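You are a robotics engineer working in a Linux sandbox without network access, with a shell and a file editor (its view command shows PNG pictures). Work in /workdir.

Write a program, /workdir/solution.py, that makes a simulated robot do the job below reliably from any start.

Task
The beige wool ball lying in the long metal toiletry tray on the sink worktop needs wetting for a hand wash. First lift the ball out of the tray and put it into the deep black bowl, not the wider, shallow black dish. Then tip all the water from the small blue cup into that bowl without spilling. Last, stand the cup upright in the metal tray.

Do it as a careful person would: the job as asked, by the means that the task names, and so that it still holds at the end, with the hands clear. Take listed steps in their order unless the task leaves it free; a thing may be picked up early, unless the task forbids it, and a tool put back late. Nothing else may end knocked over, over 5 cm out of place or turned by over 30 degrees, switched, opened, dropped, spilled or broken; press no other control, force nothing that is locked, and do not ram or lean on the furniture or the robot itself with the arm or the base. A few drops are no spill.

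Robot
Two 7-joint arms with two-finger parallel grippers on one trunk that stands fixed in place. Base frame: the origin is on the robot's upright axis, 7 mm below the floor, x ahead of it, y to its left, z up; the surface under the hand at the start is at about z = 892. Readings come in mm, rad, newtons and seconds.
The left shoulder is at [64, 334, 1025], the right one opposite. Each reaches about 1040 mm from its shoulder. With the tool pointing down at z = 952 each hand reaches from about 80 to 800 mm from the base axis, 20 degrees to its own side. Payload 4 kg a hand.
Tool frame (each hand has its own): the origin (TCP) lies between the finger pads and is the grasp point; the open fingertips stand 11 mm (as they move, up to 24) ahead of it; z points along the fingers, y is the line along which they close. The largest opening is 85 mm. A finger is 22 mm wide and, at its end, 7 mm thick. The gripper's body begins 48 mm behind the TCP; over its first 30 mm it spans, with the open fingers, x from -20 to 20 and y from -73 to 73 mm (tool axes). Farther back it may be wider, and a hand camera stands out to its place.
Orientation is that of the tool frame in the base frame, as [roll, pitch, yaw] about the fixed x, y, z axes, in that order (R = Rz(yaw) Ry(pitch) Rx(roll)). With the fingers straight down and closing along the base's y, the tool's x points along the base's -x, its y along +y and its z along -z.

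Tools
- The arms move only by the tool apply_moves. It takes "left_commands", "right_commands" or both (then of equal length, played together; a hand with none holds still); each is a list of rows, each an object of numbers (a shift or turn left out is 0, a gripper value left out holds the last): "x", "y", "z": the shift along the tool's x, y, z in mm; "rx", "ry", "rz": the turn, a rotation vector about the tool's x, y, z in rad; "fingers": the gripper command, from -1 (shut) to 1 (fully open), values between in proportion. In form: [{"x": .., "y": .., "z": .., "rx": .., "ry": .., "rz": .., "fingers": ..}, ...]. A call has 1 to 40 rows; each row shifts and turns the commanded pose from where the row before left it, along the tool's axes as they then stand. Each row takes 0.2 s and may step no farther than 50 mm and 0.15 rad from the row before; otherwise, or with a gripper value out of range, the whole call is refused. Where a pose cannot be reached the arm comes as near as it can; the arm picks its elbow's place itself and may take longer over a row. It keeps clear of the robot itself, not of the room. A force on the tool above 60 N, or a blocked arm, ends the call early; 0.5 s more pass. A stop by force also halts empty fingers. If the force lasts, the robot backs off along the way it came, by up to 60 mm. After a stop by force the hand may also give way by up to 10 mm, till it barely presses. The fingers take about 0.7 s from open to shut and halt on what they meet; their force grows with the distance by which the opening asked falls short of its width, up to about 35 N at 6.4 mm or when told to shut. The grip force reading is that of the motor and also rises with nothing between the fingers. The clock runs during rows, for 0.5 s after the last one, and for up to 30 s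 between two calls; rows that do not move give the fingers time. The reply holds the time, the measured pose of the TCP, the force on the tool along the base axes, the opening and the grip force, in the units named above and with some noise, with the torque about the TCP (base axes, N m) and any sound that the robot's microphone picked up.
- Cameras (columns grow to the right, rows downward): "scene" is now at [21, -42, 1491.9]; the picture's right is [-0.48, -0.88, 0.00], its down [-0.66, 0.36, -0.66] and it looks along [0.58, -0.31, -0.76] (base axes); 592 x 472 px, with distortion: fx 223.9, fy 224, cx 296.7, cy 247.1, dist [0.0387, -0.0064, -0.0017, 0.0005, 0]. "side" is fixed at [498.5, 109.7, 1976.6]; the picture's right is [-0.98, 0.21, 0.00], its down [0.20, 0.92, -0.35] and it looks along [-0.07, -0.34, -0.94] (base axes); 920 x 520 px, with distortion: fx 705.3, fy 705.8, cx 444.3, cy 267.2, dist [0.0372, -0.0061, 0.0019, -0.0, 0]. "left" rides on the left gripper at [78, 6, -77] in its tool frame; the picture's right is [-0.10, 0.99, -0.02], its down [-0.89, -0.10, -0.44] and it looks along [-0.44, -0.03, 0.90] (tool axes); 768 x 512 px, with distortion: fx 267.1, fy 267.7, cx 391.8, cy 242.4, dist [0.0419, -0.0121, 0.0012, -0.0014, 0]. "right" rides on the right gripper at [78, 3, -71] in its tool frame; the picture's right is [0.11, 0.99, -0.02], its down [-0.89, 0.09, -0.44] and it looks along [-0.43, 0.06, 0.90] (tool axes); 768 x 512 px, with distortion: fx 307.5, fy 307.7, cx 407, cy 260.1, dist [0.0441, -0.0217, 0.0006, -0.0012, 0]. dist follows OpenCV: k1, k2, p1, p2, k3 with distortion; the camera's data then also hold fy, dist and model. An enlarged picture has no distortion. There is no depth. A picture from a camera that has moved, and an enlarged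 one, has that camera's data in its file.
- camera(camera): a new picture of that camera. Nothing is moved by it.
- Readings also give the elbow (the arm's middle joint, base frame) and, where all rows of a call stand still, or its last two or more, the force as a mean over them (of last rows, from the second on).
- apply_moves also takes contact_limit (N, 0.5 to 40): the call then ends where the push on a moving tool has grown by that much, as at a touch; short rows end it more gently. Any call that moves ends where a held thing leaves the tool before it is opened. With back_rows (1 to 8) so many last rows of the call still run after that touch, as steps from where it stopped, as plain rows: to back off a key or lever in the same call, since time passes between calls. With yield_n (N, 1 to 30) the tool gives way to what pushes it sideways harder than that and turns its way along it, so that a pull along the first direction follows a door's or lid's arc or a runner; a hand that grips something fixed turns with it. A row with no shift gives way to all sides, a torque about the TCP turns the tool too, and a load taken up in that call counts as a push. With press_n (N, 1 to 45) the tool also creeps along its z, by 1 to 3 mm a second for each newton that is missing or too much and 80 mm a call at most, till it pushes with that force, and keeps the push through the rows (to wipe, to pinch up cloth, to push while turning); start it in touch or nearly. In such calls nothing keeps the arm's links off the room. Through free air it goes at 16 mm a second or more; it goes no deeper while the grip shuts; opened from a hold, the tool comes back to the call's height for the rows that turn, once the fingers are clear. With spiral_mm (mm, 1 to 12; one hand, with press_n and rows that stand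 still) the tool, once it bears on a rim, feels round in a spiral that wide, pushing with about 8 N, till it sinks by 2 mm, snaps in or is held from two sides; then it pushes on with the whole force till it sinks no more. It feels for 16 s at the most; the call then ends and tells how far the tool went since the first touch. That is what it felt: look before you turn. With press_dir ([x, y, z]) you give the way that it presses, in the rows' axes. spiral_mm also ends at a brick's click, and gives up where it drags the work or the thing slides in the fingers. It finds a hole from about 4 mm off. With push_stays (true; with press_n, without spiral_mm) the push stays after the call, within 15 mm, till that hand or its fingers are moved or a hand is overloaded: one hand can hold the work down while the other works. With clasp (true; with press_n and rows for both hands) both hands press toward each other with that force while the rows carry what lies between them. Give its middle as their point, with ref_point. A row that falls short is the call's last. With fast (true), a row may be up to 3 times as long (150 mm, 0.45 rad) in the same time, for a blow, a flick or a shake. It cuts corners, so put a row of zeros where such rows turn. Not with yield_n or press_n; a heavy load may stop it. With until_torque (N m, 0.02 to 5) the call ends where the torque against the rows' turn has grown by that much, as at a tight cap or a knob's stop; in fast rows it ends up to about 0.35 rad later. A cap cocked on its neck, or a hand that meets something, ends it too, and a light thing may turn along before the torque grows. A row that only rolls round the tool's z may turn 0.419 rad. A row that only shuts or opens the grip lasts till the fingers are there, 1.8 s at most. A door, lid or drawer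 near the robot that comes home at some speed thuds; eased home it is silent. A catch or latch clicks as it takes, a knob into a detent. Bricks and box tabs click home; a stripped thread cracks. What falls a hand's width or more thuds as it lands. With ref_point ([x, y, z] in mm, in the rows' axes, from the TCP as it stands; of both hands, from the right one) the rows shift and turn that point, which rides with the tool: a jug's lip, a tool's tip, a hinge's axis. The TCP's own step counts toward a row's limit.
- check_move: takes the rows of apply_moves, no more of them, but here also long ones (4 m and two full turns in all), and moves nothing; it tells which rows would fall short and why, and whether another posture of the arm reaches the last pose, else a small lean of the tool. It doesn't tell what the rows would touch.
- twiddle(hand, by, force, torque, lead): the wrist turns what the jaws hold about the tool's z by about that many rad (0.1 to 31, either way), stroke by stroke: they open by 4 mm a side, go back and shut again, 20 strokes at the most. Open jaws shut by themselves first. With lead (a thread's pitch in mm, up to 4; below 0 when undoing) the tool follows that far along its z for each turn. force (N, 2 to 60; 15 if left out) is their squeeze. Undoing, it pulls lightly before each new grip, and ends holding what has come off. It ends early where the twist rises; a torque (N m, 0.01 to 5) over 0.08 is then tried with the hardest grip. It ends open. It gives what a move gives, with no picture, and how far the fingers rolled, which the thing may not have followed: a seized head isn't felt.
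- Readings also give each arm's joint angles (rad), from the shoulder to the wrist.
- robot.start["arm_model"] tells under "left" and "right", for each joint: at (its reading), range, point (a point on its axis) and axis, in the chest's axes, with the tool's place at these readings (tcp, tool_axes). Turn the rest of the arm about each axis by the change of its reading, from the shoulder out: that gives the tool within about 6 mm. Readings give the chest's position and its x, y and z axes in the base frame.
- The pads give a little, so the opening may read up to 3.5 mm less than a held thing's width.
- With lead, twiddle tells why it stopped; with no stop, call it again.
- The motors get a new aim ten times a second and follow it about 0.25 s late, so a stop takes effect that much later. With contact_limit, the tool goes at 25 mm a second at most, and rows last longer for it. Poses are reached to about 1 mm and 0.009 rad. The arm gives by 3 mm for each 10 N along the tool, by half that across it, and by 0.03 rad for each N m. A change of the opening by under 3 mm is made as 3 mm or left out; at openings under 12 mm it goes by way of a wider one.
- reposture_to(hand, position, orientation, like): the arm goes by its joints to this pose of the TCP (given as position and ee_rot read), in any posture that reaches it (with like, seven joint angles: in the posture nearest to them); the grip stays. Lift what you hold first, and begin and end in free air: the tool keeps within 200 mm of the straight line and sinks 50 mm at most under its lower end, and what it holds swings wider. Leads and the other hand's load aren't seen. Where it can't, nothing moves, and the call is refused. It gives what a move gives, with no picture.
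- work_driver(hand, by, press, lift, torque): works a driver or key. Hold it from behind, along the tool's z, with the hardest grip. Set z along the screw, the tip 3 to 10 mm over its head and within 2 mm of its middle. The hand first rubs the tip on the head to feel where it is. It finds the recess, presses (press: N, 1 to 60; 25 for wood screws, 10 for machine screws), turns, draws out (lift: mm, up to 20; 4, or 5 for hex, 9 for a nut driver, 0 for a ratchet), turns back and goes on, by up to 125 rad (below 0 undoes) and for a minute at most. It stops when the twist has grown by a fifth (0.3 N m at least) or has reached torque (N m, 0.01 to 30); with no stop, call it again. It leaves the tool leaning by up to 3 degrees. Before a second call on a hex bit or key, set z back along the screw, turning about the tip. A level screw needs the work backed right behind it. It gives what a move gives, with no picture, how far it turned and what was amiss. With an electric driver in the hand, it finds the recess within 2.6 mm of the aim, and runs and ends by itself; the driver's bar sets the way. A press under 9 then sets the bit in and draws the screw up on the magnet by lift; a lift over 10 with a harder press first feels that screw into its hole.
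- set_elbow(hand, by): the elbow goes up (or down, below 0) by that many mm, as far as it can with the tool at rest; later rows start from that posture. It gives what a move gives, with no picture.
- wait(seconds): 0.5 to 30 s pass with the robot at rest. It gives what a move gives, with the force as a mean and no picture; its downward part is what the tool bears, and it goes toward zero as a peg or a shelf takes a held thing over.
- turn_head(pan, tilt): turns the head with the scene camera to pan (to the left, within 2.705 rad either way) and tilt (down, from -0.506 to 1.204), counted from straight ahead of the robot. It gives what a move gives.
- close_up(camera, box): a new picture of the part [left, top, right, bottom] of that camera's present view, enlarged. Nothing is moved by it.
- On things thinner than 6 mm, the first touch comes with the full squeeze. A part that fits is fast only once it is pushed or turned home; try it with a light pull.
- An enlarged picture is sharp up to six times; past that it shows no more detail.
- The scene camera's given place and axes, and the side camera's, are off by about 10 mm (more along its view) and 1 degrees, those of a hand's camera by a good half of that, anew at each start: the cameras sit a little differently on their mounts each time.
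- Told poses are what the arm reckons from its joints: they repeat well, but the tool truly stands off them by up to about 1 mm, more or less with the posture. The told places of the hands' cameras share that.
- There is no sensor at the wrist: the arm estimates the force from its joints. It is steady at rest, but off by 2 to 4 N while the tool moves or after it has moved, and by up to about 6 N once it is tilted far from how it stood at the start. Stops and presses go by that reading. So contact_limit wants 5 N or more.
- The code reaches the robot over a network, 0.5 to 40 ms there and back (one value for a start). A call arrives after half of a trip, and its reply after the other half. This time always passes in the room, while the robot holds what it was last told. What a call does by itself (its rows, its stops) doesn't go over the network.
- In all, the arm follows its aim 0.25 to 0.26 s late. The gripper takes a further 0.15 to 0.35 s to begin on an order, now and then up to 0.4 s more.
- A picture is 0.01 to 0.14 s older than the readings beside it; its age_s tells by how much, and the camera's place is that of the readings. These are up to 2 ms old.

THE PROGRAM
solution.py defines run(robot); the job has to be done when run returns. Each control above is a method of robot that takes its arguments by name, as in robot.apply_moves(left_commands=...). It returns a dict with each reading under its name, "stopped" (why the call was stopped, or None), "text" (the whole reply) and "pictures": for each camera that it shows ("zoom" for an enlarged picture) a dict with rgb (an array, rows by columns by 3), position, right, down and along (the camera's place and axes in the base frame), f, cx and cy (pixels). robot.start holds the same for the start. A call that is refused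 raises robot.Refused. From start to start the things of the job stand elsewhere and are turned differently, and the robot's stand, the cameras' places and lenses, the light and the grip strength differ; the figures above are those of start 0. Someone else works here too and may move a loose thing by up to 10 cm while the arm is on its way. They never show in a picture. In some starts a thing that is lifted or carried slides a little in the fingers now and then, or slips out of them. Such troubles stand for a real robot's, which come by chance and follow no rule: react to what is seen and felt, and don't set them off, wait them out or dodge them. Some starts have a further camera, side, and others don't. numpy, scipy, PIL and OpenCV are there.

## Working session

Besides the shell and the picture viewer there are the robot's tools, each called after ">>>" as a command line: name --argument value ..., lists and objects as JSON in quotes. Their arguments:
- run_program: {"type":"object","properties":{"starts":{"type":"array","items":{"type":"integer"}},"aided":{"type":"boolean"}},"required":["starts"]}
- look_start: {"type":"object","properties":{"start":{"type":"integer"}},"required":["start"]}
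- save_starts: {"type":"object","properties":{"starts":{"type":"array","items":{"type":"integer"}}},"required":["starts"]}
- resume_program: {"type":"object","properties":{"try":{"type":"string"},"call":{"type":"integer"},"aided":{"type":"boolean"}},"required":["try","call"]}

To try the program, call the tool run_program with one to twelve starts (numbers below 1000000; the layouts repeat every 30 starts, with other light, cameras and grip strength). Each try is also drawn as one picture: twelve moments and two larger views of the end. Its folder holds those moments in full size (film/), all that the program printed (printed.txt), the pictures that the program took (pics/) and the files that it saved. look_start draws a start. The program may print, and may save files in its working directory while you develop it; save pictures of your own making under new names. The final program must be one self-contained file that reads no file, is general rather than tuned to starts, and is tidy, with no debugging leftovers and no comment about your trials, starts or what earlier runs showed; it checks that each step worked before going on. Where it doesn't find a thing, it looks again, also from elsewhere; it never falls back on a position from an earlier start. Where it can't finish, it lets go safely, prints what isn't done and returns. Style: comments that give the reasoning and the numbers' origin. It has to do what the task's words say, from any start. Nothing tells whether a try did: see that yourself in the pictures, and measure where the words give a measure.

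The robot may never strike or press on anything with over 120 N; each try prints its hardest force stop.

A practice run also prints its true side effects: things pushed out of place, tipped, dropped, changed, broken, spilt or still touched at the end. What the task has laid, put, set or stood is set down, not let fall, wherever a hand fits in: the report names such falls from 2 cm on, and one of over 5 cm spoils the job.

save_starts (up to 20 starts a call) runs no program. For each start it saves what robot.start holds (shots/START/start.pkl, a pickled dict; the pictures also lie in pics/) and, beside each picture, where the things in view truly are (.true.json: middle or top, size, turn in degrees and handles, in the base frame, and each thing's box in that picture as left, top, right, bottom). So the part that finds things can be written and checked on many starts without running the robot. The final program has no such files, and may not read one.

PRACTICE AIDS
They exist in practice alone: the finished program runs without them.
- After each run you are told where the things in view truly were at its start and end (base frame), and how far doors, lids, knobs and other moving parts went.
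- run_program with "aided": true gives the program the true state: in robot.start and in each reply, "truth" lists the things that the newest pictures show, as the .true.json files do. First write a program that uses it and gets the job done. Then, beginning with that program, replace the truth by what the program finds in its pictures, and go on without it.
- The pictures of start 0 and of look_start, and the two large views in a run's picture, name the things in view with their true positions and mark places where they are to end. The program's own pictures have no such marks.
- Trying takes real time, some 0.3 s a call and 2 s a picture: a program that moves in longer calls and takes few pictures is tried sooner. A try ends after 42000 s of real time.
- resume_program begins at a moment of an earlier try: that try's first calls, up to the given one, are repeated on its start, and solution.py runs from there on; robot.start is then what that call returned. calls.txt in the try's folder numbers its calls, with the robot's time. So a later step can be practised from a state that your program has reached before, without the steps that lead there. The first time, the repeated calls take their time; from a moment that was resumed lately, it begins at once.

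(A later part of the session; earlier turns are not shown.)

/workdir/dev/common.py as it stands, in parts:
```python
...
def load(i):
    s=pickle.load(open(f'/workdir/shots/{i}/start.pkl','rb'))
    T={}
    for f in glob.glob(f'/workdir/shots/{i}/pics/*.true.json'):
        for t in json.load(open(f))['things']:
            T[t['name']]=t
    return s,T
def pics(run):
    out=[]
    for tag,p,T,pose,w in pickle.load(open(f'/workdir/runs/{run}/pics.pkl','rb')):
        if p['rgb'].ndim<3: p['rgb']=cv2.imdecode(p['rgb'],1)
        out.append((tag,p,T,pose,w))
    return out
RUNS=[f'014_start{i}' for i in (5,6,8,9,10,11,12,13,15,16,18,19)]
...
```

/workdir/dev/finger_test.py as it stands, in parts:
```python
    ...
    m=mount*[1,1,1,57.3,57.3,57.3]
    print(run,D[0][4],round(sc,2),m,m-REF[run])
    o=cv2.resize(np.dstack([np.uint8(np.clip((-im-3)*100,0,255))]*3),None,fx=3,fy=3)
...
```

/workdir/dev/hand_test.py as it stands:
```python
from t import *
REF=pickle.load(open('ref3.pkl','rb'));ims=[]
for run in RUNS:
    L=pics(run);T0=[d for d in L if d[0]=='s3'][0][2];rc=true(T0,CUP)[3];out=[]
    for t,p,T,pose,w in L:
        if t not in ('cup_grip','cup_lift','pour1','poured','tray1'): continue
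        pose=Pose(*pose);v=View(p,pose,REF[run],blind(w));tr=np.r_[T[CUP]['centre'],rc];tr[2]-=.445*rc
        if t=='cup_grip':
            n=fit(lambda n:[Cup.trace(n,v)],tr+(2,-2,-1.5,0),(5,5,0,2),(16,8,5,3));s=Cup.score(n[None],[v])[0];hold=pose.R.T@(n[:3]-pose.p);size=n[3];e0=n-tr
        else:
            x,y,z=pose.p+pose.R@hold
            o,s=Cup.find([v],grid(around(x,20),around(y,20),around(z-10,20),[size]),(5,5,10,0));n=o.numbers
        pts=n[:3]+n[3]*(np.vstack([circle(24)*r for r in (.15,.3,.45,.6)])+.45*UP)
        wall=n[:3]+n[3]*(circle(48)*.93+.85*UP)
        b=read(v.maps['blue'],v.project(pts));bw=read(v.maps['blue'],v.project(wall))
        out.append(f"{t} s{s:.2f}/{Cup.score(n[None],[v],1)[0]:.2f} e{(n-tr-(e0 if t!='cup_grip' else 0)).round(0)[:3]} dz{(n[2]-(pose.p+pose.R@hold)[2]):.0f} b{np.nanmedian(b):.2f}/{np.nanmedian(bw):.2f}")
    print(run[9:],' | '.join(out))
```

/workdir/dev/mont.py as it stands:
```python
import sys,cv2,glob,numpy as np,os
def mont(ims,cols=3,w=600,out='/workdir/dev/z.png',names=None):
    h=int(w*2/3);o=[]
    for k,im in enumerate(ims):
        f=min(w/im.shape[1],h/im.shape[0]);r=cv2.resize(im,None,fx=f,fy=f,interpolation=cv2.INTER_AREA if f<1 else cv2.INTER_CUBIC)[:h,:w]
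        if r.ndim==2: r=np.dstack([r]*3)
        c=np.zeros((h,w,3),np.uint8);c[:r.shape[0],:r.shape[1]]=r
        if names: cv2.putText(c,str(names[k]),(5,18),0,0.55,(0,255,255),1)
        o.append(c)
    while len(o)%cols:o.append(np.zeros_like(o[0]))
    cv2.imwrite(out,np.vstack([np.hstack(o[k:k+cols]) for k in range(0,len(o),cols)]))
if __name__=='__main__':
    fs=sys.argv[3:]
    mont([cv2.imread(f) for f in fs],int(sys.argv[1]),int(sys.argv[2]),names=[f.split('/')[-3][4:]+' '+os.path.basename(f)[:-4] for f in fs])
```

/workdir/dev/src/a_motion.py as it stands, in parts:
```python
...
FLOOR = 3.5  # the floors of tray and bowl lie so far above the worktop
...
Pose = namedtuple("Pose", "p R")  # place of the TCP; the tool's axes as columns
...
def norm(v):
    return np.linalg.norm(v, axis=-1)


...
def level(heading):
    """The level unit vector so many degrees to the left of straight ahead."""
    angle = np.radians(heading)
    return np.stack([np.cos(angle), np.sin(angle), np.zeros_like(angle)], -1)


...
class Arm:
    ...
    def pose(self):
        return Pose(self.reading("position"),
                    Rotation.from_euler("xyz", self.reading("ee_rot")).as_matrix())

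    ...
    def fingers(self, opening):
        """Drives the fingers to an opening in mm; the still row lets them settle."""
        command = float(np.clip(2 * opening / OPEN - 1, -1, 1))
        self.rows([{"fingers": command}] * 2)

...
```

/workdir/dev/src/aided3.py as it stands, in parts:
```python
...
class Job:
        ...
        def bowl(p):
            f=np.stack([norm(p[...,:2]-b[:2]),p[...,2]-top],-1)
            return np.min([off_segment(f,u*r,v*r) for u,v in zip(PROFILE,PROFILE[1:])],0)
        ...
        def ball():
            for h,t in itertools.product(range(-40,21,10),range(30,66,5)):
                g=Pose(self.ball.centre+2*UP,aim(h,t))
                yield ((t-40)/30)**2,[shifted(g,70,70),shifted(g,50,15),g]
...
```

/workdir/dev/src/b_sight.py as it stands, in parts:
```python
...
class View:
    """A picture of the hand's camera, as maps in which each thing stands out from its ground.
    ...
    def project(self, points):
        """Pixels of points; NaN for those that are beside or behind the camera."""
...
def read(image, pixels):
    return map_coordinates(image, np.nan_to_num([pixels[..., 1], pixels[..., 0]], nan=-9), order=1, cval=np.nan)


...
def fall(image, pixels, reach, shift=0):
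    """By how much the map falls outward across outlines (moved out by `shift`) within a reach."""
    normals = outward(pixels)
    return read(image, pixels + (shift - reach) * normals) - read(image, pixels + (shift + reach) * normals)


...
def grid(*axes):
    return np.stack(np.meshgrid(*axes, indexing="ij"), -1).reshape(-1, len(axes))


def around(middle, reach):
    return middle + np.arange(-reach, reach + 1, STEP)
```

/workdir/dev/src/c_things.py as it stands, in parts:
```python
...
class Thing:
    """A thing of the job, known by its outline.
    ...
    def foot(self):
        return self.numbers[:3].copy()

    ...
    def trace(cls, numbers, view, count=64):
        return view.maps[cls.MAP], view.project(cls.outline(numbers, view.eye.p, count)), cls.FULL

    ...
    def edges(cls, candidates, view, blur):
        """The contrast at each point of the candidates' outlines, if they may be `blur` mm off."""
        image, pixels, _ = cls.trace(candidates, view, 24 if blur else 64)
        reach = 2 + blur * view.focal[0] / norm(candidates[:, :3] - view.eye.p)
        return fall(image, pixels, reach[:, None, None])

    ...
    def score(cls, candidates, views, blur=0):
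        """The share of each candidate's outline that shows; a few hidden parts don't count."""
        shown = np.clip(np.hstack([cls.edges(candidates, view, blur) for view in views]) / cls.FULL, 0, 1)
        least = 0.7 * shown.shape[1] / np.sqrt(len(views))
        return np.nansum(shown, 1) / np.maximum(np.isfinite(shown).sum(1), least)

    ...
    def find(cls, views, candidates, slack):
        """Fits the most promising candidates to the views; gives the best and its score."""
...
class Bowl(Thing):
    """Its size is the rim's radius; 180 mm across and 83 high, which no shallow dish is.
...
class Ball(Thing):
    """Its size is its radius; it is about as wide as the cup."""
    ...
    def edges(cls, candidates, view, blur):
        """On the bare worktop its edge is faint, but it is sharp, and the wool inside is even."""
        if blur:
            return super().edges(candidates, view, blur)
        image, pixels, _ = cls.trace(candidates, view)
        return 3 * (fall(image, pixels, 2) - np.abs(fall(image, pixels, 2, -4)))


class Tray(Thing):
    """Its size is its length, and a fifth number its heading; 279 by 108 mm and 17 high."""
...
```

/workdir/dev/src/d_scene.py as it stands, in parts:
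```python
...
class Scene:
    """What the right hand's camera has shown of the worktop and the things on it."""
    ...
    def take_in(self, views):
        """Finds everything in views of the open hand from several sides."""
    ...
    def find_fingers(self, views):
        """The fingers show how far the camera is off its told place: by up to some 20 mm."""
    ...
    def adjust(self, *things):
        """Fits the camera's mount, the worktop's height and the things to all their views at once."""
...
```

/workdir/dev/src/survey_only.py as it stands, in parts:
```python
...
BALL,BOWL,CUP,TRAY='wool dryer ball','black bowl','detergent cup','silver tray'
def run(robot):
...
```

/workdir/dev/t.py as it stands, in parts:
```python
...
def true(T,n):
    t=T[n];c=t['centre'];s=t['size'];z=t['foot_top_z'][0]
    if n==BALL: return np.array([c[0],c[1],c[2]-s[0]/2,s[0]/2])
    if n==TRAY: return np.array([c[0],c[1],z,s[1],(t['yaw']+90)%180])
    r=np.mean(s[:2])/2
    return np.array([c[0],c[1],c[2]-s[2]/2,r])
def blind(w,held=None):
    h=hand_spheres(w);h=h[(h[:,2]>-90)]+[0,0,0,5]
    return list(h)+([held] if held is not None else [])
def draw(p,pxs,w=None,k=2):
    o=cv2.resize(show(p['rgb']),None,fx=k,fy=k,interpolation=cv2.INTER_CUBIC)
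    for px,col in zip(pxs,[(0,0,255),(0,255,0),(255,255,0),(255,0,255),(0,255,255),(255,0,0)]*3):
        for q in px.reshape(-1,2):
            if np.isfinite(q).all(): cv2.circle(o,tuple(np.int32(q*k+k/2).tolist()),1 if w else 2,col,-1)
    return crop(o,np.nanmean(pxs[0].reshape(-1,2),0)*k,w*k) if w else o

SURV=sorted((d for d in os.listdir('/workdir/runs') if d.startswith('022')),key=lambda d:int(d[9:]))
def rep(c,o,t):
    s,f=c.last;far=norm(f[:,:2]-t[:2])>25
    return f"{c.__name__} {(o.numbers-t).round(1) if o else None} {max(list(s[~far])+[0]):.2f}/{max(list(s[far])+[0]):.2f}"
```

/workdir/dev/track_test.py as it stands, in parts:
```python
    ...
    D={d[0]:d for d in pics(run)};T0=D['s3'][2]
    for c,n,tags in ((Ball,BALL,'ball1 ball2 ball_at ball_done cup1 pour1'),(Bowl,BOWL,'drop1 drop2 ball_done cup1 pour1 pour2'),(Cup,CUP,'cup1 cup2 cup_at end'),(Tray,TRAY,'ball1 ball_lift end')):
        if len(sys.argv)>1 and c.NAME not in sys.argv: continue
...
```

View /workdir/dev/z.png

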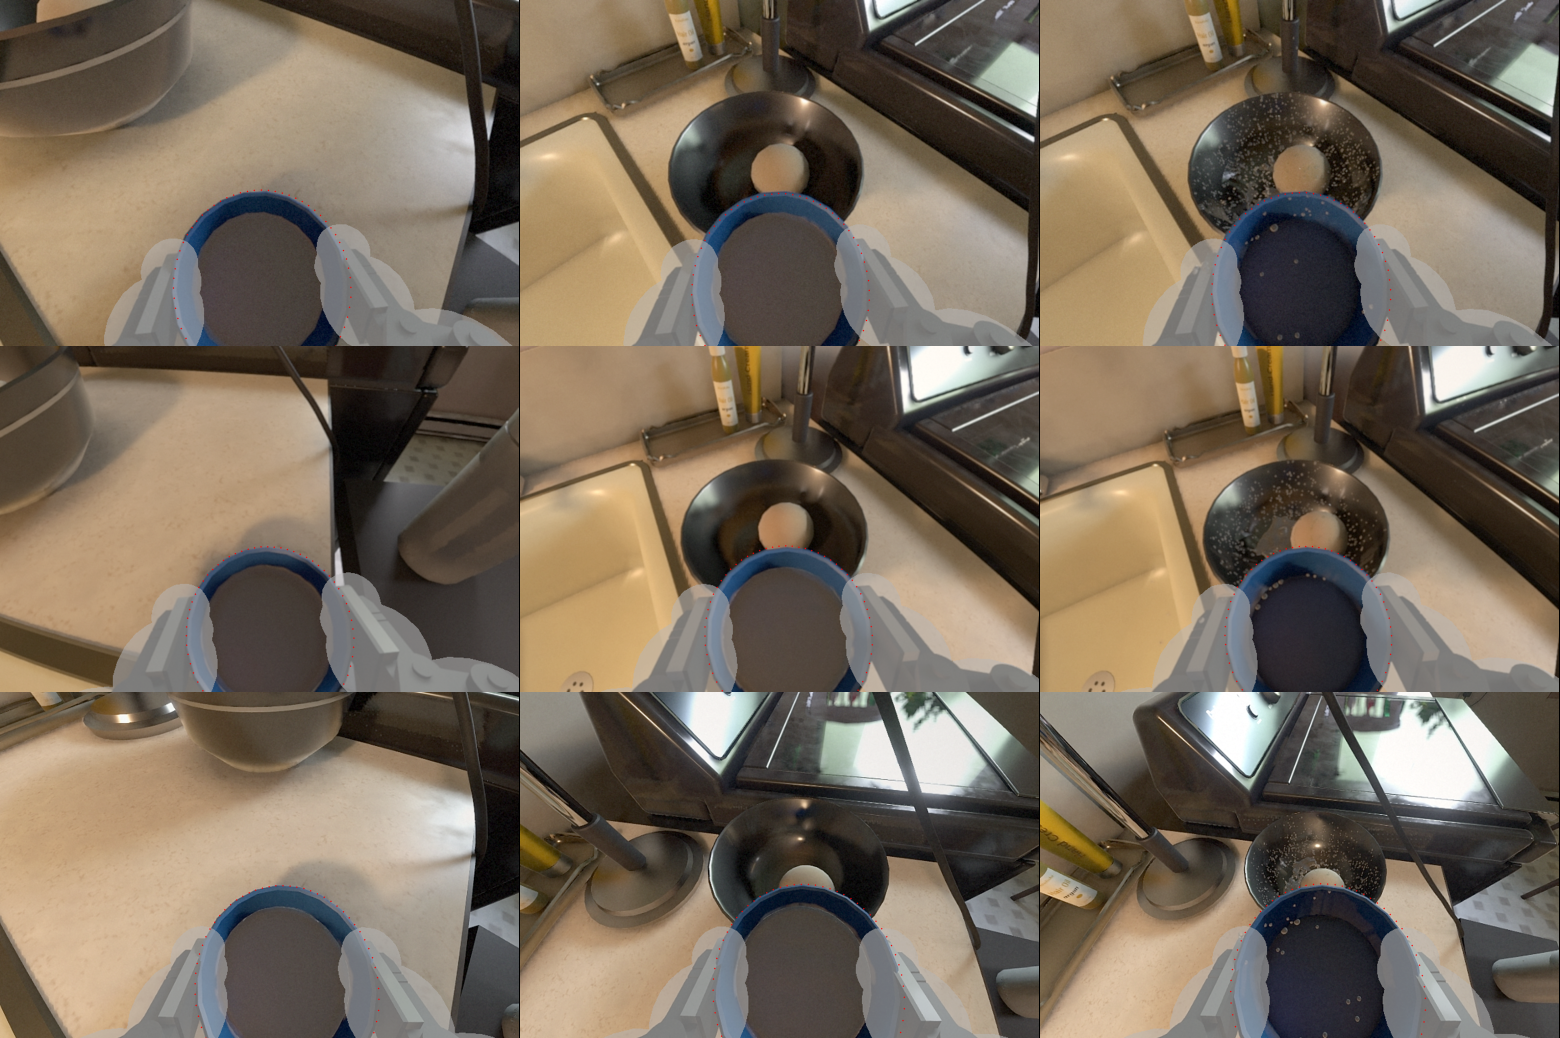

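```bash
cd /workdir/dev; python3 - <<'E'
s=open('hand_test.py').read()
s=s.replace("REF[run],blind(w))","REF[run])")
s=s.replace("""out.append(f"{t} s{s:.2f}/{Cup.score(n[None],[v],1)[0]:.2f} e{(n-tr-(e0 if t!='cup_grip' else 0)).round(0)[:3]} dz{(n[2]-(pose.p+pose.R@hold)[2]):.0f} b{np.nanmedian(b):.2f}/{np.nanmedian(bw):.2f}")""",
"""d=read(v.maps['dark'],v.project(pts));dw=read(v.maps['dark'],v.project(wall));R.setdefault(t,[]).append((s,*(n-tr-(e0 if t!='cup_grip' else 0))[:4],*[np.nanmedian(x) for x in (b,bw,d,dw)]))""")
s=s.replace("    print(run[9:],' | '.join(out))","""for t,r in R.items():
    r=np.array(r);r=np.c_[r[:,:5],r[:,5],r[:,7]-r[:,8],r[:,5]+r[:,7]-r[:,8],r[:,5]-.4*r[:,6]+r[:,7]-r[:,8]];print(t,r.min(0),r.max(0))""").replace("ims=[]","R={}")
open('hand_test.py','w').write(s)
E
python3 hand_test.py
```

```text
cup_grip [ 0.76 -0.7  -1.77 -1.5  -0.93  0.02 -0.66 -0.52 -0.99] [ 0.97  1.69  1.83 -1.5   0.91  0.38  0.    0.29 -0.24]
cup_lift [ 0.76 -1.49 -1.33 -3.64  0.    0.06 -0.73 -0.6  -1.05] [ 0.98  1.82  0.97  3.15  0.    0.35 -0.02  0.27 -0.29]
pour1 [ 0.7  -1.89 -1.85 -0.19  0.   -0.02 -0.65 -0.65 -1.08] [ 0.94  1.5   1.75  5.35  0.    0.35  0.18  0.44 -0.12]
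poured [ 0.71 -2.36 -1.96 -0.58  0.    0.3  -0.27  0.07 -0.37] [0.94 1.04 1.66 3.72 0.   0.69 0.49 1.19 0.62]
tray1 [ 0.76 -1.12 -2.42 -2.1   0.    0.45  0.2   0.71  0.23] [0.93 1.81 0.86 5.66 0.   0.72 0.65 1.35 0.79]
```

```bash
cd /workdir/dev; cat > bowl_test.py <<'E'
from t import *
REF=pickle.load(open('ref3.pkl','rb'));R={}
base=Thing.edges.__func__
for run in RUNS[:16]+RUNS[-2:]:
    D={d[0]:d for d in pics(run)};T0=D['s3'][2]
    for t in 'drop2 ball_done pour1'.split():
        if t not in D: continue
        _,p,T,pose,w=D[t];c=Bowl;n=BOWL
        v=View(p,Pose(*pose),REF[run],blind(w,None if t=='ball_done' else (0,0,3,42)));tr=true(T,n);tr[3]=true(T0,n)[3]
        G=grid(around(tr[0]+34,130),around(tr[1]-25,130),*tr[2:,None]);sl=(10,10,0,.5);far=norm(G[:,:2]-tr[:2])>35
        for m in (0,1.5,3,5):
          for full in (.6,.4):
            Bowl.FULL=full
            Bowl.edges=classmethod(lambda cls,c,v,b:base(cls,c,v,max(b,m)))
            o1,a=c.find([v],tr[None]+(3,-3,0,0),sl);o2,b=c.find([v],G[far],sl);s,f=c.last;b=max(list(s[norm(f[:,:2]-tr[:2])>15])+[0])
            R.setdefault((t,full,m),[]).append((a,b,a-b,*(o1.foot-tr[:3])[:2]))
for k,r in sorted(R.items()):
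    r=np.array(r);print(k,'true',np.sort(r[:,0])[:3],'false',np.sort(r[:,1])[-2:],'gap',r[:,2].min().round(2),'err',r[:,3:5].mean(0).round(1),np.abs(r[:,3:5]).max(0).round(1))
E
python3 bowl_test.py
```

```text
('ball_done', 0.4, 0) true [0.56 0.63 0.67] false [0.27 0.28] gap 0.28 err [-0.4  0.8] [1.3 1.6]
('ball_done', 0.4, 1.5) true [0.42 0.51 0.51] false [0.42 0.46] gap 0.04 err [-0.4  0.8] [1.3 1.6]
('ball_done', 0.4, 3) true [0.37 0.43 0.45] false [0.47 0.48] gap -0.08 err [-0.4  0.8] [1.3 1.6]
('ball_done', 0.4, 5) true [0.35 0.47 0.48] false [0.53 0.54] gap -0.16 err [-0.4  0.8] [1.3 1.6]
('ball_done', 0.6, 0) true [0.52 0.56 0.61] false [0.22 0.23] gap 0.3 err [-0.4  0.8] [1.3 1.6]
('ball_done', 0.6, 1.5) true [0.39 0.45 0.45] false [0.34 0.36] gap 0.09 err [-0.4  0.8] [1.3 1.6]
('ball_done', 0.6, 3) true [0.35 0.41 0.42] false [0.39 0.4 ] gap -0.01 err [-0.4  0.8] [1.3 1.6]
('ball_done', 0.6, 5) true [0.34 0.44 0.45] false [0.44 0.45] gap -0.1 err [-0.4  0.8] [1.3 1.6]
('drop2', 0.4, 0) true [0.51 0.52 0.62] false [0.35 0.36] gap 0.21 err [-0.5  0.9] [1.3 1.7]
('drop2', 0.4, 1.5) true [0.36 0.4  0.41] false [0.5  0.59] gap -0.04 err [-0.5  0.9] [1.3 1.7]
('drop2', 0.4, 3) true [0.3  0.32 0.37] false [0.58 0.7 ] gap -0.21 err [-0.5  0.9] [1.3 1.7]
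('drop2', 0.4, 5) true [0.28 0.31 0.38] false [0.64 0.74] gap -0.27 err [-0.5  0.9] [1.3 1.7]
('drop2', 0.6, 0) true [0.46 0.49 0.56] false [0.27 0.27] gap 0.23 err [-0.5  0.9] [1.3 1.6]
('drop2', 0.6, 1.5) true [0.31 0.35 0.37] false [0.41 0.47] gap -0.07 err [-0.5  0.9] [1.3 1.6]
('drop2', 0.6, 3) true [0.26 0.32 0.32] false [0.48 0.54] gap -0.13 err [-0.5  0.9] [1.3 1.6]
('drop2', 0.6, 5) true [0.24 0.31 0.34] false [0.55 0.63] gap -0.21 err [-0.5  0.9] [1.3 1.6]
('pour1', 0.4, 0) true [0.35 0.39 0.49] false [0.37 0.37] gap 0.0 err [-1.1  0. ] [3.  4.4]
('pour1', 0.4, 1.5) true [0.38 0.39 0.45] false [0.49 0.49] gap -0.11 err [-1.1  0. ] [3.  4.4]
('pour1', 0.4, 3) true [0.3  0.33 0.43] false [0.56 0.59] gap -0.23 err [-1.1  0. ] [3.  4.4]
('pour1', 0.4, 5) true [0.34 0.42 0.46] false [0.65 0.69] gap -0.35 err [-1.1  0. ] [3.  4.4]
('pour1', 0.6, 0) true [0.3  0.37 0.44] false [0.28 0.29] gap 0.04 err [-1.1  0. ] [2.8 3.3]
('pour1', 0.6, 1.5) true [0.31 0.4  0.42] false [0.4  0.41] gap -0.05 err [-1.1  0. ] [2.8 3.3]
('pour1', 0.6, 3) true [0.24 0.28 0.37] false [0.45 0.49] gap -0.18 err [-1.1  0. ] [2.8 3.3]
('pour1', 0.6, 5) true [0.3  0.37 0.45] false [0.51 0.57] gap -0.19 err [-1.1  0. ] [2.8 3.3]
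```

```bash
cd /workdir/dev; cat > tray_test.py <<'E'
from t import *
import os
C=pickle.load(open('surv.pkl','rb')) if os.path.exists('surv.pkl') else {}
for run in SURV:
    D={d[0]:d for d in pics(run)};S=Scene();T=D['D'][2]
    V=[View(D[t][1],Pose(*D[t][3]),S.mount,blind(85)) for t in 'ABCD']
    if run not in C:
        S.take_in(V);C[run]=(S.mount.copy(),S.top,S.ball.numbers,S.cup.numbers,S.bowl.numbers,S.cord);pickle.dump(C,open('surv.pkl','wb'))
    S.mount[:],top,ball,cup,*_=C[run]
    G=grid(around(ball[0],60),around(ball[1],130),[top],[8.24*cup[3]],np.arange(65,116,5))
    G=G[np.abs(((ball[:3]-G[:,:3])*level(G[:,4]+90)).sum(1))<30]
    tr=true(T,TRAY);out=[]
    for vs in (V[-1:],V[-2:]):
        o,s=Tray.find(vs,G,(10,10,0,5,3));out.append(rep(Tray,o,tr))
    print(run[9:],*out)
E
python3 tray_test.py
```

```text
30 Tray [ 0.7 -3.7 -2.  -2.5 -2.4] 0.80/0.55 Tray [-0.2 -3.6 -2.  -4.4 -3.6] 0.76/0.53
31 Tray [-0.2 -1.4  0.  -4.6 -1. ] 0.88/0.44 Tray [ 2.6 -2.3  0.  -4.4 -1. ] 0.85/0.55
32 Tray [ 7.8 -2.6 -4.4 -0.1  0.1] 0.70/0.53 Tray [-1.8 -2.7 -4.4 -1.  -5.6] 0.49/0.45
34 Tray [ 2.7 -0.9 -0.5 -3.  -0.3] 0.95/0.56 Tray [ 3.3 -1.3 -0.5 -3.2 -0. ] 0.85/0.59
35 Tray [ 3.8 -0.2 -1.6 -0.5  3.8] 0.83/0.64 Tray [ 5.  -1.5 -1.6 -1.9  1.5] 0.79/0.57
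36 Tray [ 6.9 -1.1 -1.9 -0.8 -2. ] 0.70/0.57 Tray [-10.9 125.7  -1.9  -1.3  -0.9] 0.44/0.52
37 Tray [ 1.4  1.6 -0.6 -2.5 -1.5] 0.81/0.67 Tray [ 2.9  1.2 -0.6 -3.5 -1.9] 0.80/0.62
39 Tray [ 8.3 -5.2 -2.9  0.3  0.2] 0.65/0.61 Tray [ 8.8 -5.7 -2.9 -0.1 -0.7] 0.45/0.44
40 Tray [-1.1 -0.9 -2.4 -2.1  0.6] 0.80/0.51 Tray [-0.7 -1.1 -2.4 -3.3  0.4] 0.79/0.63
41 Tray [ 2.6  0.8 -0.7 -5.5  1. ] 0.82/0.62 Tray [ 3.6  0.8 -0.7 -6.3  0.4] 0.80/0.63
63 Tray [ 5.7 -2.   0.6 -2.6  0.3] 0.71/0.54 Tray [ 5.6 -1.9  0.6 -3.6  0.7] 0.76/0.62
158 Tray [-1.2 -2.7 -3.4  1.1 -1.8] 0.77/0.63 Tray [-10.1  -3.2  -3.4  -1.1  -5.9] 0.73/0.54
```

```bash
cd /workdir/dev; cat > /tmp/a.py <<'E'
import sys;sys.path.insert(0,'/workdir/dev')
from t import *
C=pickle.load(open('surv.pkl','rb'));ims=[]
for run in ['022_start%d'%i for i in (32,36,39,37,35,158)]:
    D={d[0]:d for d in pics(run)};S=Scene();T=D['D'][2]
    v=View(D['D'][1],Pose(*D['D'][3]),S.mount,blind(85))
    S.mount[:],top,ball,cup,*_=C[run]
    G=grid(around(ball[0],60),around(ball[1],130),[top],[8.24*cup[3]],np.arange(65,116,5))
    G=G[np.abs(((ball[:3]-G[:,:3])*level(G[:,4]+90)).sum(1))<30];tr=true(T,TRAY)
    o,s=Tray.find([v],G,(10,10,0,5,3));s,f=Tray.last;far=norm(f[:,:2]-tr[:2])>25;b=f[far][s[far].argmax()]
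    ims.append(draw(D['D'][1],[Tray.trace(n,v,160)[1] for n in (b,o.numbers)],400))
mont(ims,3,600)
E
python3 /tmp/a.py
```

```text
(no output)
```

View /workdir/dev/z.png

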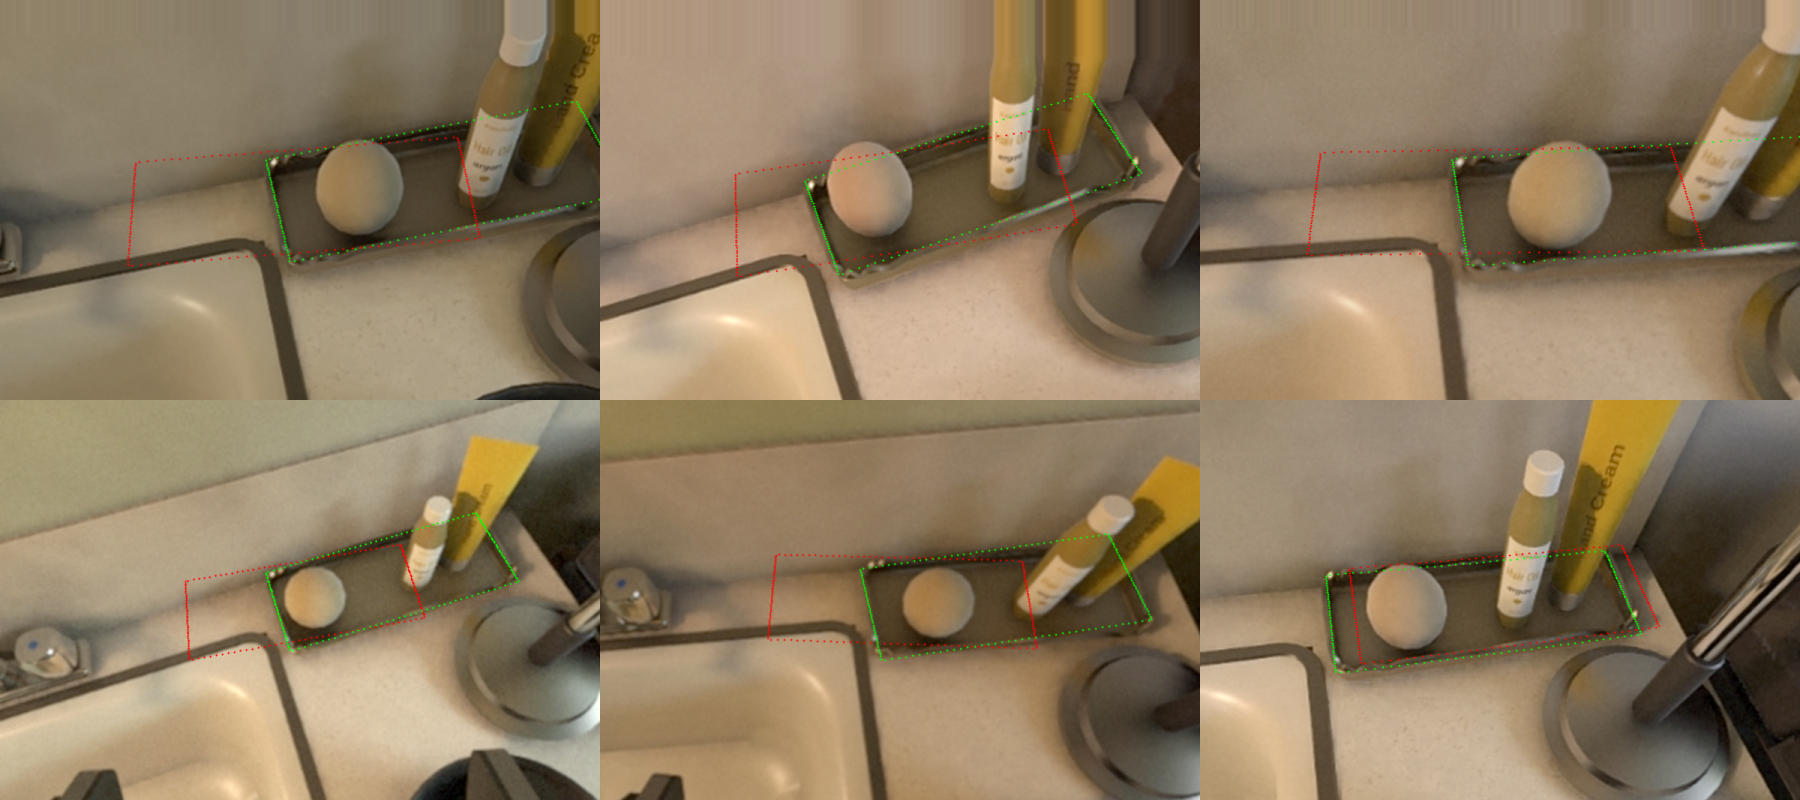

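```bash
cd /workdir/dev; cat > tray_test.py <<'E'
from t import *
C=pickle.load(open('surv.pkl','rb'));REF=pickle.load(open('ref3.pkl','rb'))
base=Thing.edges.__func__;old=Tray.edges.__func__
def cap(e): return np.minimum(e,np.median(np.nan_to_num(e[:,-6:]),1)[:,None])
VAR={'old':old,'cap':lambda cls,c,v,b:cap(old(cls,c,v,b)),'only7':lambda cls,c,v,b:cap(base(cls,c,v,7)),'only10':lambda cls,c,v,b:cap(base(cls,c,v,10)),'only14':lambda cls,c,v,b:cap(base(cls,c,v,14)),'both':lambda cls,c,v,b:cap(np.minimum(base(cls,c,v,7),base(cls,c,v,16)))}
R={}
def go(tag,v,tr):
    G=grid(around(tr[0]+4,110),around(tr[1]-5,110),[tr[2]],[tr[3]],tr[4]+np.array([-8,2,12]));far=norm(G[:,:2]-tr[:2])>35
    for k,f in VAR.items():
        Tray.edges=classmethod(f)
        o,a=Tray.find([v],G[~far],(10,10,0,3,3));Tray.find([v],G[far],(10,10,0,3,3));s,f=Tray.last;b=max(list(s[norm(f[:,:2]-tr[:2])>15])+[0])
        spot=lambda n:n[:3]+n[3]/4*level(n[4])
        R.setdefault((tag,k),[]).append((a,b,a-b,*(spot(o.numbers)-spot(tr))[:2]))
for run in SURV:
    D={d[0]:d for d in pics(run)};m,top,ball,cup,*_=C[run];tr=true(D['D'][2],TRAY);tr[2]=top
    for t in ('D','wD'):
        if t in D: go('D',View(D[t][1],Pose(*D[t][3]),m,blind(85)),tr)
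for run in RUNS[:14]:
    D={d[0]:d for d in pics(run)}
    for t in ('ball1','end'):
        if t in D: go(t,View(D[t][1],Pose(*D[t][3]),REF[run],blind(85)),true(D[t][2],TRAY))
for k,r in sorted(R.items()):
    r=np.array(r);print(k,'true',np.sort(r[:,0])[:3],'false',np.sort(r[:,1])[-2:],'gap',r[:,2].min().round(2),'err',r[:,3:5].mean(0).round(1),np.abs(r[:,3:5]).max(0).round(1))
E
python3 tray_test.py
```

```text
('D', 'both') true [0.57 0.61 0.64] false [0.7  0.72] gap -0.03 err [ 3.6 -2.1] [8.4 5.1]
('D', 'cap') true [0.68 0.7  0.72] false [0.7  0.75] gap 0.05 err [ 4.3 -2.1] [14.5  5. ]
('D', 'old') true [0.68 0.7  0.71] false [0.7 0.7] gap 0.04 err [ 4.1 -2.3] [9.9 5.5]
('D', 'only10') true [0.71 0.73 0.74] false [0.72 0.77] gap 0.03 err [ 2.3 -2.1] [9.3 5.5]
('D', 'only14') true [0.7  0.73 0.75] false [0.8 0.8] gap -0.04 err [ 1.5 -2.1] [11.6  5.5]
('D', 'only7') true [0.68 0.72 0.72] false [0.7 0.7] gap 0.05 err [ 4.4 -2. ] [14.5  5. ]
('ball1', 'both') true [0.31 0.33 0.38] false [0.55 0.59] gap -0.26 err [3.5 2.6] [25.6 19.6]
('ball1', 'cap') true [0.51 0.63 0.63] false [0.6  0.63] gap 0.04 err [ 1.3 -0.9] [2.5 2.2]
('ball1', 'old') true [0.6  0.61 0.64] false [0.71 0.72] gap -0.1 err [1.2 2.8] [ 6.9 15.1]
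('ball1', 'only10') true [0.41 0.57 0.58] false [0.67 0.68] gap -0.17 err [-0.9  1.9] [38.4 14.6]
('ball1', 'only14') true [0.58 0.65 0.65] false [0.75 0.77] gap -0.08 err [4.2 1.6] [17.6 15.1]
('ball1', 'only7') true [0.63 0.63 0.63] false [0.6 0.6] gap 0.04 err [ 1.7 -1. ] [7.1 3.1]
('end', 'both') true [0.03 0.04 0.04] false [0.53 0.55] gap -0.47 err [ 6.2 -0.6] [34.8 24.2]
('end', 'cap') true [0.16 0.46 0.6 ] false [0.57 0.59] gap -0.41 err [-1.2 -3. ] [31.7 28. ]
('end', 'old') true [0.61 0.66 0.72] false [0.73 0.74] gap -0.05 err [ 2.5 -0.8] [ 4.4 16.6]
('end', 'only10') true [0.2  0.23 0.3 ] false [0.61 0.62] gap -0.37 err [ 5.1 -0.5] [31.9 26.6]
('end', 'only14') true [0.   0.34 0.37] false [0.67 0.67] gap -0.6 err [ 8.6 -1.7] [27.  32.7]
('end', 'only7') true [0.16 0.46 0.6 ] false [0.59 0.59] gap -0.41 err [ 2.6 -4.1] [ 9.7 28. ]
```

```bash
cd /workdir/dev; cat > /tmp/a.py <<'E'
import sys;sys.path.insert(0,'/workdir/dev')
from t import *
REF=pickle.load(open('ref3.pkl','rb'));ims=[]
for run in RUNS[:12]:
    D={d[0]:d for d in pics(run)};_,p,T,pose,w=D['end']
    v=View(p,Pose(*pose),REF[run],blind(85))
    p=dict(p);p['rgb']=np.where(np.isnan(v.maps['blue'])[...,None],p['rgb']//2+80,p['rgb'])
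    ims.append(draw(p,[Tray.trace(true(T,TRAY),v,160)[1]],560))
mont(ims,4,480)
E
python3 /tmp/a.py
```

```text
Traceback (most recent call last):
  File "/tmp/a.py", line 5, in <module>
    D={d[0]:d for d in pics(run)};_,p,T,pose,w=D['end']
                                               ~^^^^^^^
KeyError: 'end'
```

View /workdir/dev/z.png

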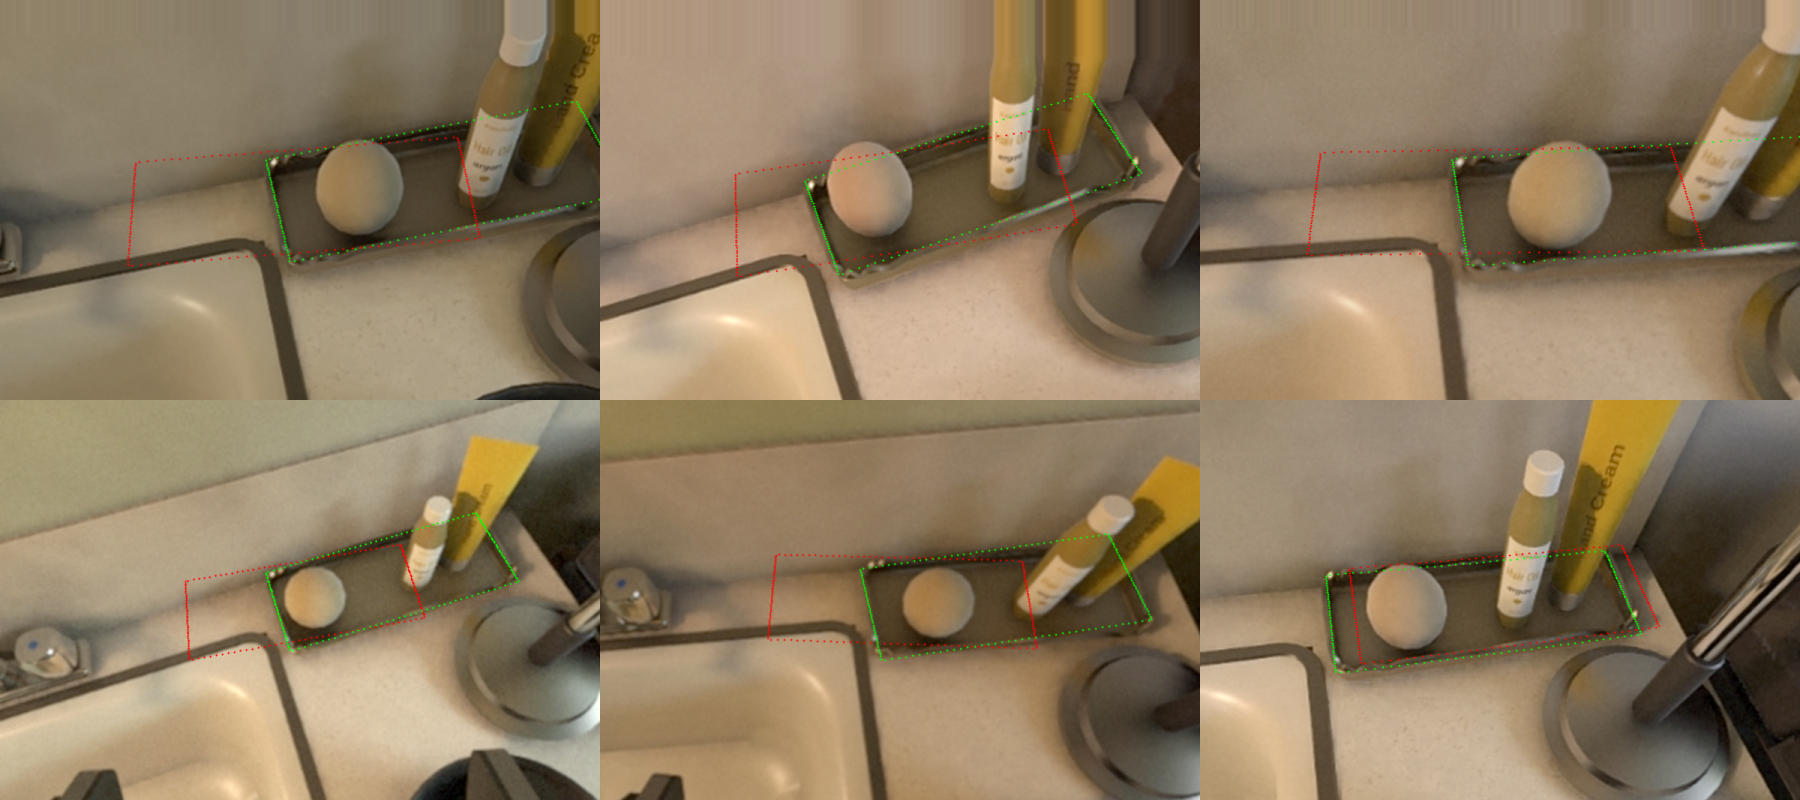

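```bash
cd /workdir/dev; cat > adj_test.py <<'E'
from t import *
R=[]
for run in RUNS:
    D={}
    for d in pics(run): D.setdefault(d[0],d)
    if 'cup2' not in D or 'ball2' not in D: continue
    S=Scene();T=D['s3'][2]
    V={t:View(D[t][1],Pose(*D[t][3]),S.mount,blind(85) if t!='cup_at' else ()) for t in 's1 s2 s3 ball1 ball2 ball_done cup1 cup2 cup_at'.split()}
    vs=[V[t] for t in ('s1','s2','s3')];S.find_fingers(vs)
    S.cup=Cup.find(vs,true(T,CUP)[None],(10,10,20,3))[0];S.top=S.cup.foot[2];top=true(T,BOWL)[2]
    S.bowl=Bowl.find(vs,true(T,BOWL)[None]+(0,0,S.top-top,0),(10,10,0,6))[0]
    b=true(T,BALL);b[2]=S.top+FLOOR
    S.ball=Ball.find(vs,b[None],(10,10,0,2))[0]
    out=[]
    def go(): t=time.time();S.adjust(S.cup,S.bowl,S.ball);out.extend([S.top-top,norm((S.cup.numbers-true(T,CUP))[:2]),S.cup.size-true(T,CUP)[3]]);return time.time()-t
    go();S.ball.views+=[V['ball1'],V['ball2']];go();S.bowl.views+=[V['ball_done']];S.cup.views+=[V['cup1'],V['cup2']];dt=go()
    S.ball.views=vs;S.bowl.views=vs;go()
    out.append(D['cup_grip'][4]-2*true(T,CUP)[3])
    print(run[9:],np.round(out,1),round(dt,1));R.append(out)
print(np.mean(R,0),np.std(R,0),sep='\n')
E
python3 adj_test.py
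```

```text
5 [-3.1  0.6 -0.4 -1.5  0.6 -0.6 -0.7  0.7 -0.2 -0.5  0.7 -0.2 -0.9] 0.1
6 [-4.6  1.6 -0.2 -0.1  1.3 -0.7 -0.1  0.1 -0.5 -2.1  0.6 -0.2 -1.2] 0.1
8 [ 1.   1.4 -0.3  3.1  1.2 -0.5  1.2  0.8 -0.4  0.1  0.8 -0.1  0.4] 0.1
9 [-3.1  2.1 -0.1 -2.6  2.1 -0.1 -1.7  1.1  0.1 -2.1  1.3  0.2  0.3] 0.1
10 [-1.2  4.1  0.3 -1.5  4.1  0.3  1.2  0.9  0.1  1.7  0.9  0.  -1.7] 0.1
11 [25.9  4.1 -0.6 22.3  4.6 -0.4 15.4  3.5 -0.8  8.   3.7  0.2  1.2] 0.1
12 [ 0.5  1.6 -0.9  0.1  1.6 -0.9 -0.5  0.5 -0.2 -0.6  0.4 -0.2 -2.5] 0.1
13 [-5.4  1.5 -0.9 -1.6  1.4 -1.1  0.5  1.4 -0.6  0.8  1.5 -0.6  0.6] 0.1
15 [-3.2  1.   0.7  0.2  0.4  0.5  1.2  0.8 -0.  -2.6  0.6  0.5  0.9] 0.1
16 [-2.9  0.5 -0.2  0.1  1.3 -0.6 -0.4  0.6 -0.  -2.2  0.6  0.3 -1.1] 0.1
18 [-4.5  0.9  0.4 -1.5  1.8  0.3 -1.   1.3  0.3 -2.7  1.   0.6  0.8] 0.1
19 [-2.2  0.9 -0.8 -1.5  0.7 -0.8 -0.6  0.4 -0.1  1.3  0.8 -0.4  1.1] 0.1
38 [-2.1  0.7 -0.1  0.   0.2 -0.2 -0.3  0.2 -0.2 -1.3  0.2  0.  -2.5] 0.1
68 [-2.   0.4 -0.1 -0.2  0.2 -0.2  0.2  0.5 -0.2 -1.4  0.2  0.1  0.4] 0.1
98 [-2.5  0.8 -0.1 -1.2  0.2 -0.2 -1.9  0.1  0.1 -2.2  0.2  0.1  0.2] 0.1
128 [-2.   1.9 -0.1 -0.7  1.9 -0.2 -1.3  1.5  0.  -1.7  1.2  0.1  0.3] 0.1
36 [-2.4  0.7 -0.1 -0.9  0.5 -0.3  0.1  0.8 -0.2 -1.2  0.5  0.  -1.2] 0.1
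66 [-3.9  0.9  0.2 -1.7  1.6  0.1 -1.2  1.3  0.  -2.   1.   0.2 -1.3] 0.1
96 [-4.1  1.3  0.1 -1.4  1.  -0.1  0.2  0.7 -0.2 -1.8  0.8  0.2 -1.5] 0.1
126 [-3.5  1.5 -0.  -1.1  0.8 -0.1 -0.1  0.2 -0.2 -1.5  0.5  0.1 -1.1] 0.1
156 [-3.6  1.4  0.  -0.5  1.4 -0.4  0.6  1.  -0.3 -1.3  1.   0.1 -1.1] 0.1
[-1.37  1.43 -0.15  0.37  1.38 -0.29  0.51  0.87 -0.16 -0.72  0.89  0.04 -0.47]
[6.28 0.97 0.4  5.04 1.11 0.41 3.44 0.71 0.25 2.29 0.71 0.27 1.13]
```

```bash
cd /workdir/dev; cat > /tmp/a.py <<'E'
import sys;sys.path.insert(0,'/workdir/dev')
from t import *
REF=pickle.load(open('ref3.pkl','rb'));ims=[];run='014_start11'
D={d[0]:d for d in pics(run)};S=Scene();T=D['s3'][2];tags=('s1','s2','s3')
vs=[View(D[t][1],Pose(*D[t][3]),S.mount,blind(85)) for t in tags];S.find_fingers(vs);print(S.mount,REF[run]*[1,1,1,57,57,57])
S.cup=Cup.find(vs,true(T,CUP)[None],(10,10,20,3))[0];print(S.cup.numbers-true(T,CUP),Cup.last[0])
try:S.take_in(vs)
except Trouble as e: print(e)
print(S.mount*[1,1,1,57,57,57],*[rep(c,getattr(S,c.NAME),true(T,n)) for c,n in ((Cup,CUP),(Bowl,BOWL),(Ball,BALL))])
for t,v in zip(tags,vs): ims.append(draw(D[t][1],[o.trace(o.numbers,v)[1] for o in (S.cup,S.bowl,S.ball)]+[np.array([f[1] for f in S.fingers()])]))
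mont(ims,3,640)
E
python3 /tmp/a.py
```

```text
[ 7.5 -9.  -6.   0.   0.   0. ] [-0.76  1.38 12.3   0.62  0.51 -0.35]
[ 0.12 -1.4  26.48 -0.59] [0.92]
[ 7.41 -8.39 -7.2   0.33  0.15 -0.34] Cup [ 0.1 -4.2 25.7 -0.6] 0.92/0.35 Bowl [-3.6 -4.7 26.2 -1.6] 0.86/0.29 Ball [-6.2 -3.6 26.2 -0.4] 0.94/0.65
```

View /workdir/dev/z.png

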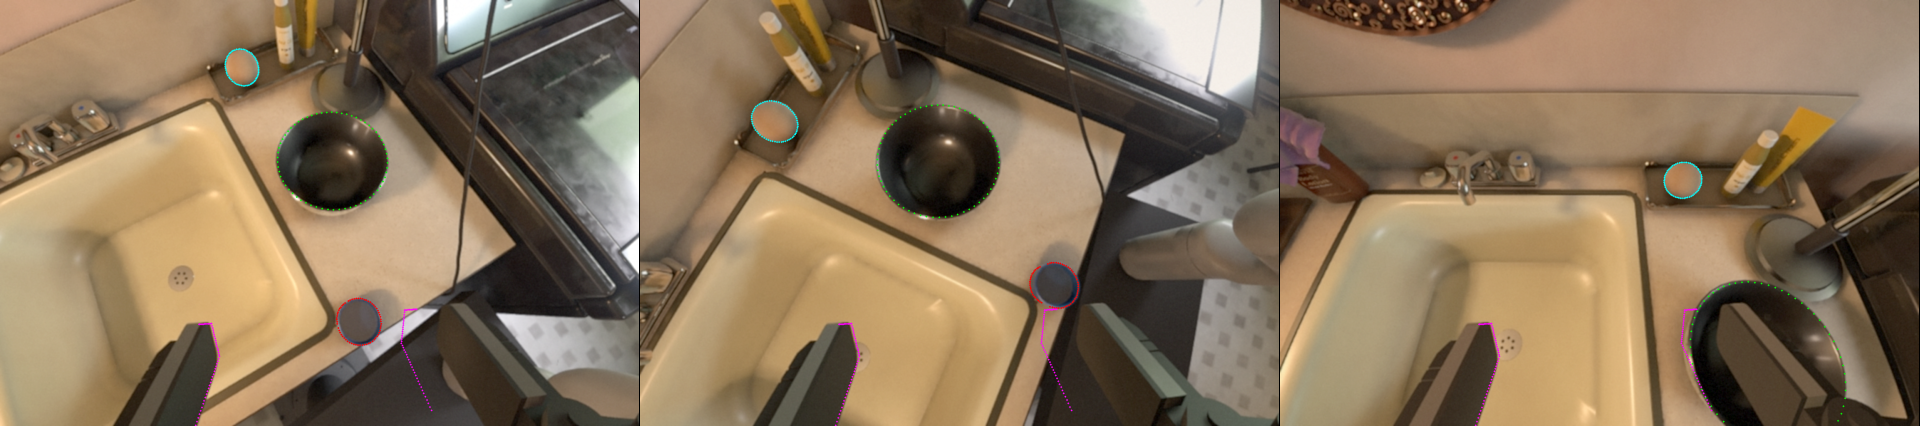

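```bash
cd /workdir/dev; cat > /tmp/a.py <<'E'
import sys;sys.path.insert(0,'/workdir/dev')
from t import *
ims=[]
for run in SURV+RUNS:
    D={d[0]:d for d in pics(run)};S=Scene();tags='ABCD' if run in SURV else ('s1','s2','s3')
    vs=[View(D[t][1],Pose(*D[t][3]),S.mount,blind(85)) for t in tags];S.find_fingers(vs)
    print(run[9:],np.round([np.nanmean(np.clip(fall(d,p,3),0,.5))/.5 for d,p,_ in S.fingers()],2),end='; ')
    if run in SURV: ims.append(draw(D['C'][1],[np.array([f[1] for f in S.fingers()])]))
mont(ims,4,400)
E
python3 /tmp/a.py
```

```text
30 [1. 1.]; 31 [0.99 1.  ]; 32 [1.   0.63]; 34 [0.96 1.  ]; 35 [0.99 0.96]; 36 [1. 1.]; 37 [1.   0.96]; 39 [0.98 0.97]; 40 [0.98 1.  ]; 41 [1.   0.98]; 63 [1. 1.]; 158 [1.   0.99]; 5 [0.99 0.78]; 6 [1.   0.97]; 8 [1.   0.55]; 9 [1.   0.81]; 10 [1. 1.]; 11 [0.99 0.39]; 12 [0.98 0.97]; 13 [1.   0.81]; 15 [1.   0.79]; 16 [1.   0.99]; 18 [0.99 1.  ]; 19 [1.   0.65]; 38 [0.99 0.87]; 68 [1.   0.63]; 98 [0.99 0.94]; 128 [1.   0.85]; 36 [1. 1.]; 66 [0.97 1.  ]; 96 [1.   0.94]; 126 [0.84 1.  ]; 156 [0.97 0.9 ]; 
```

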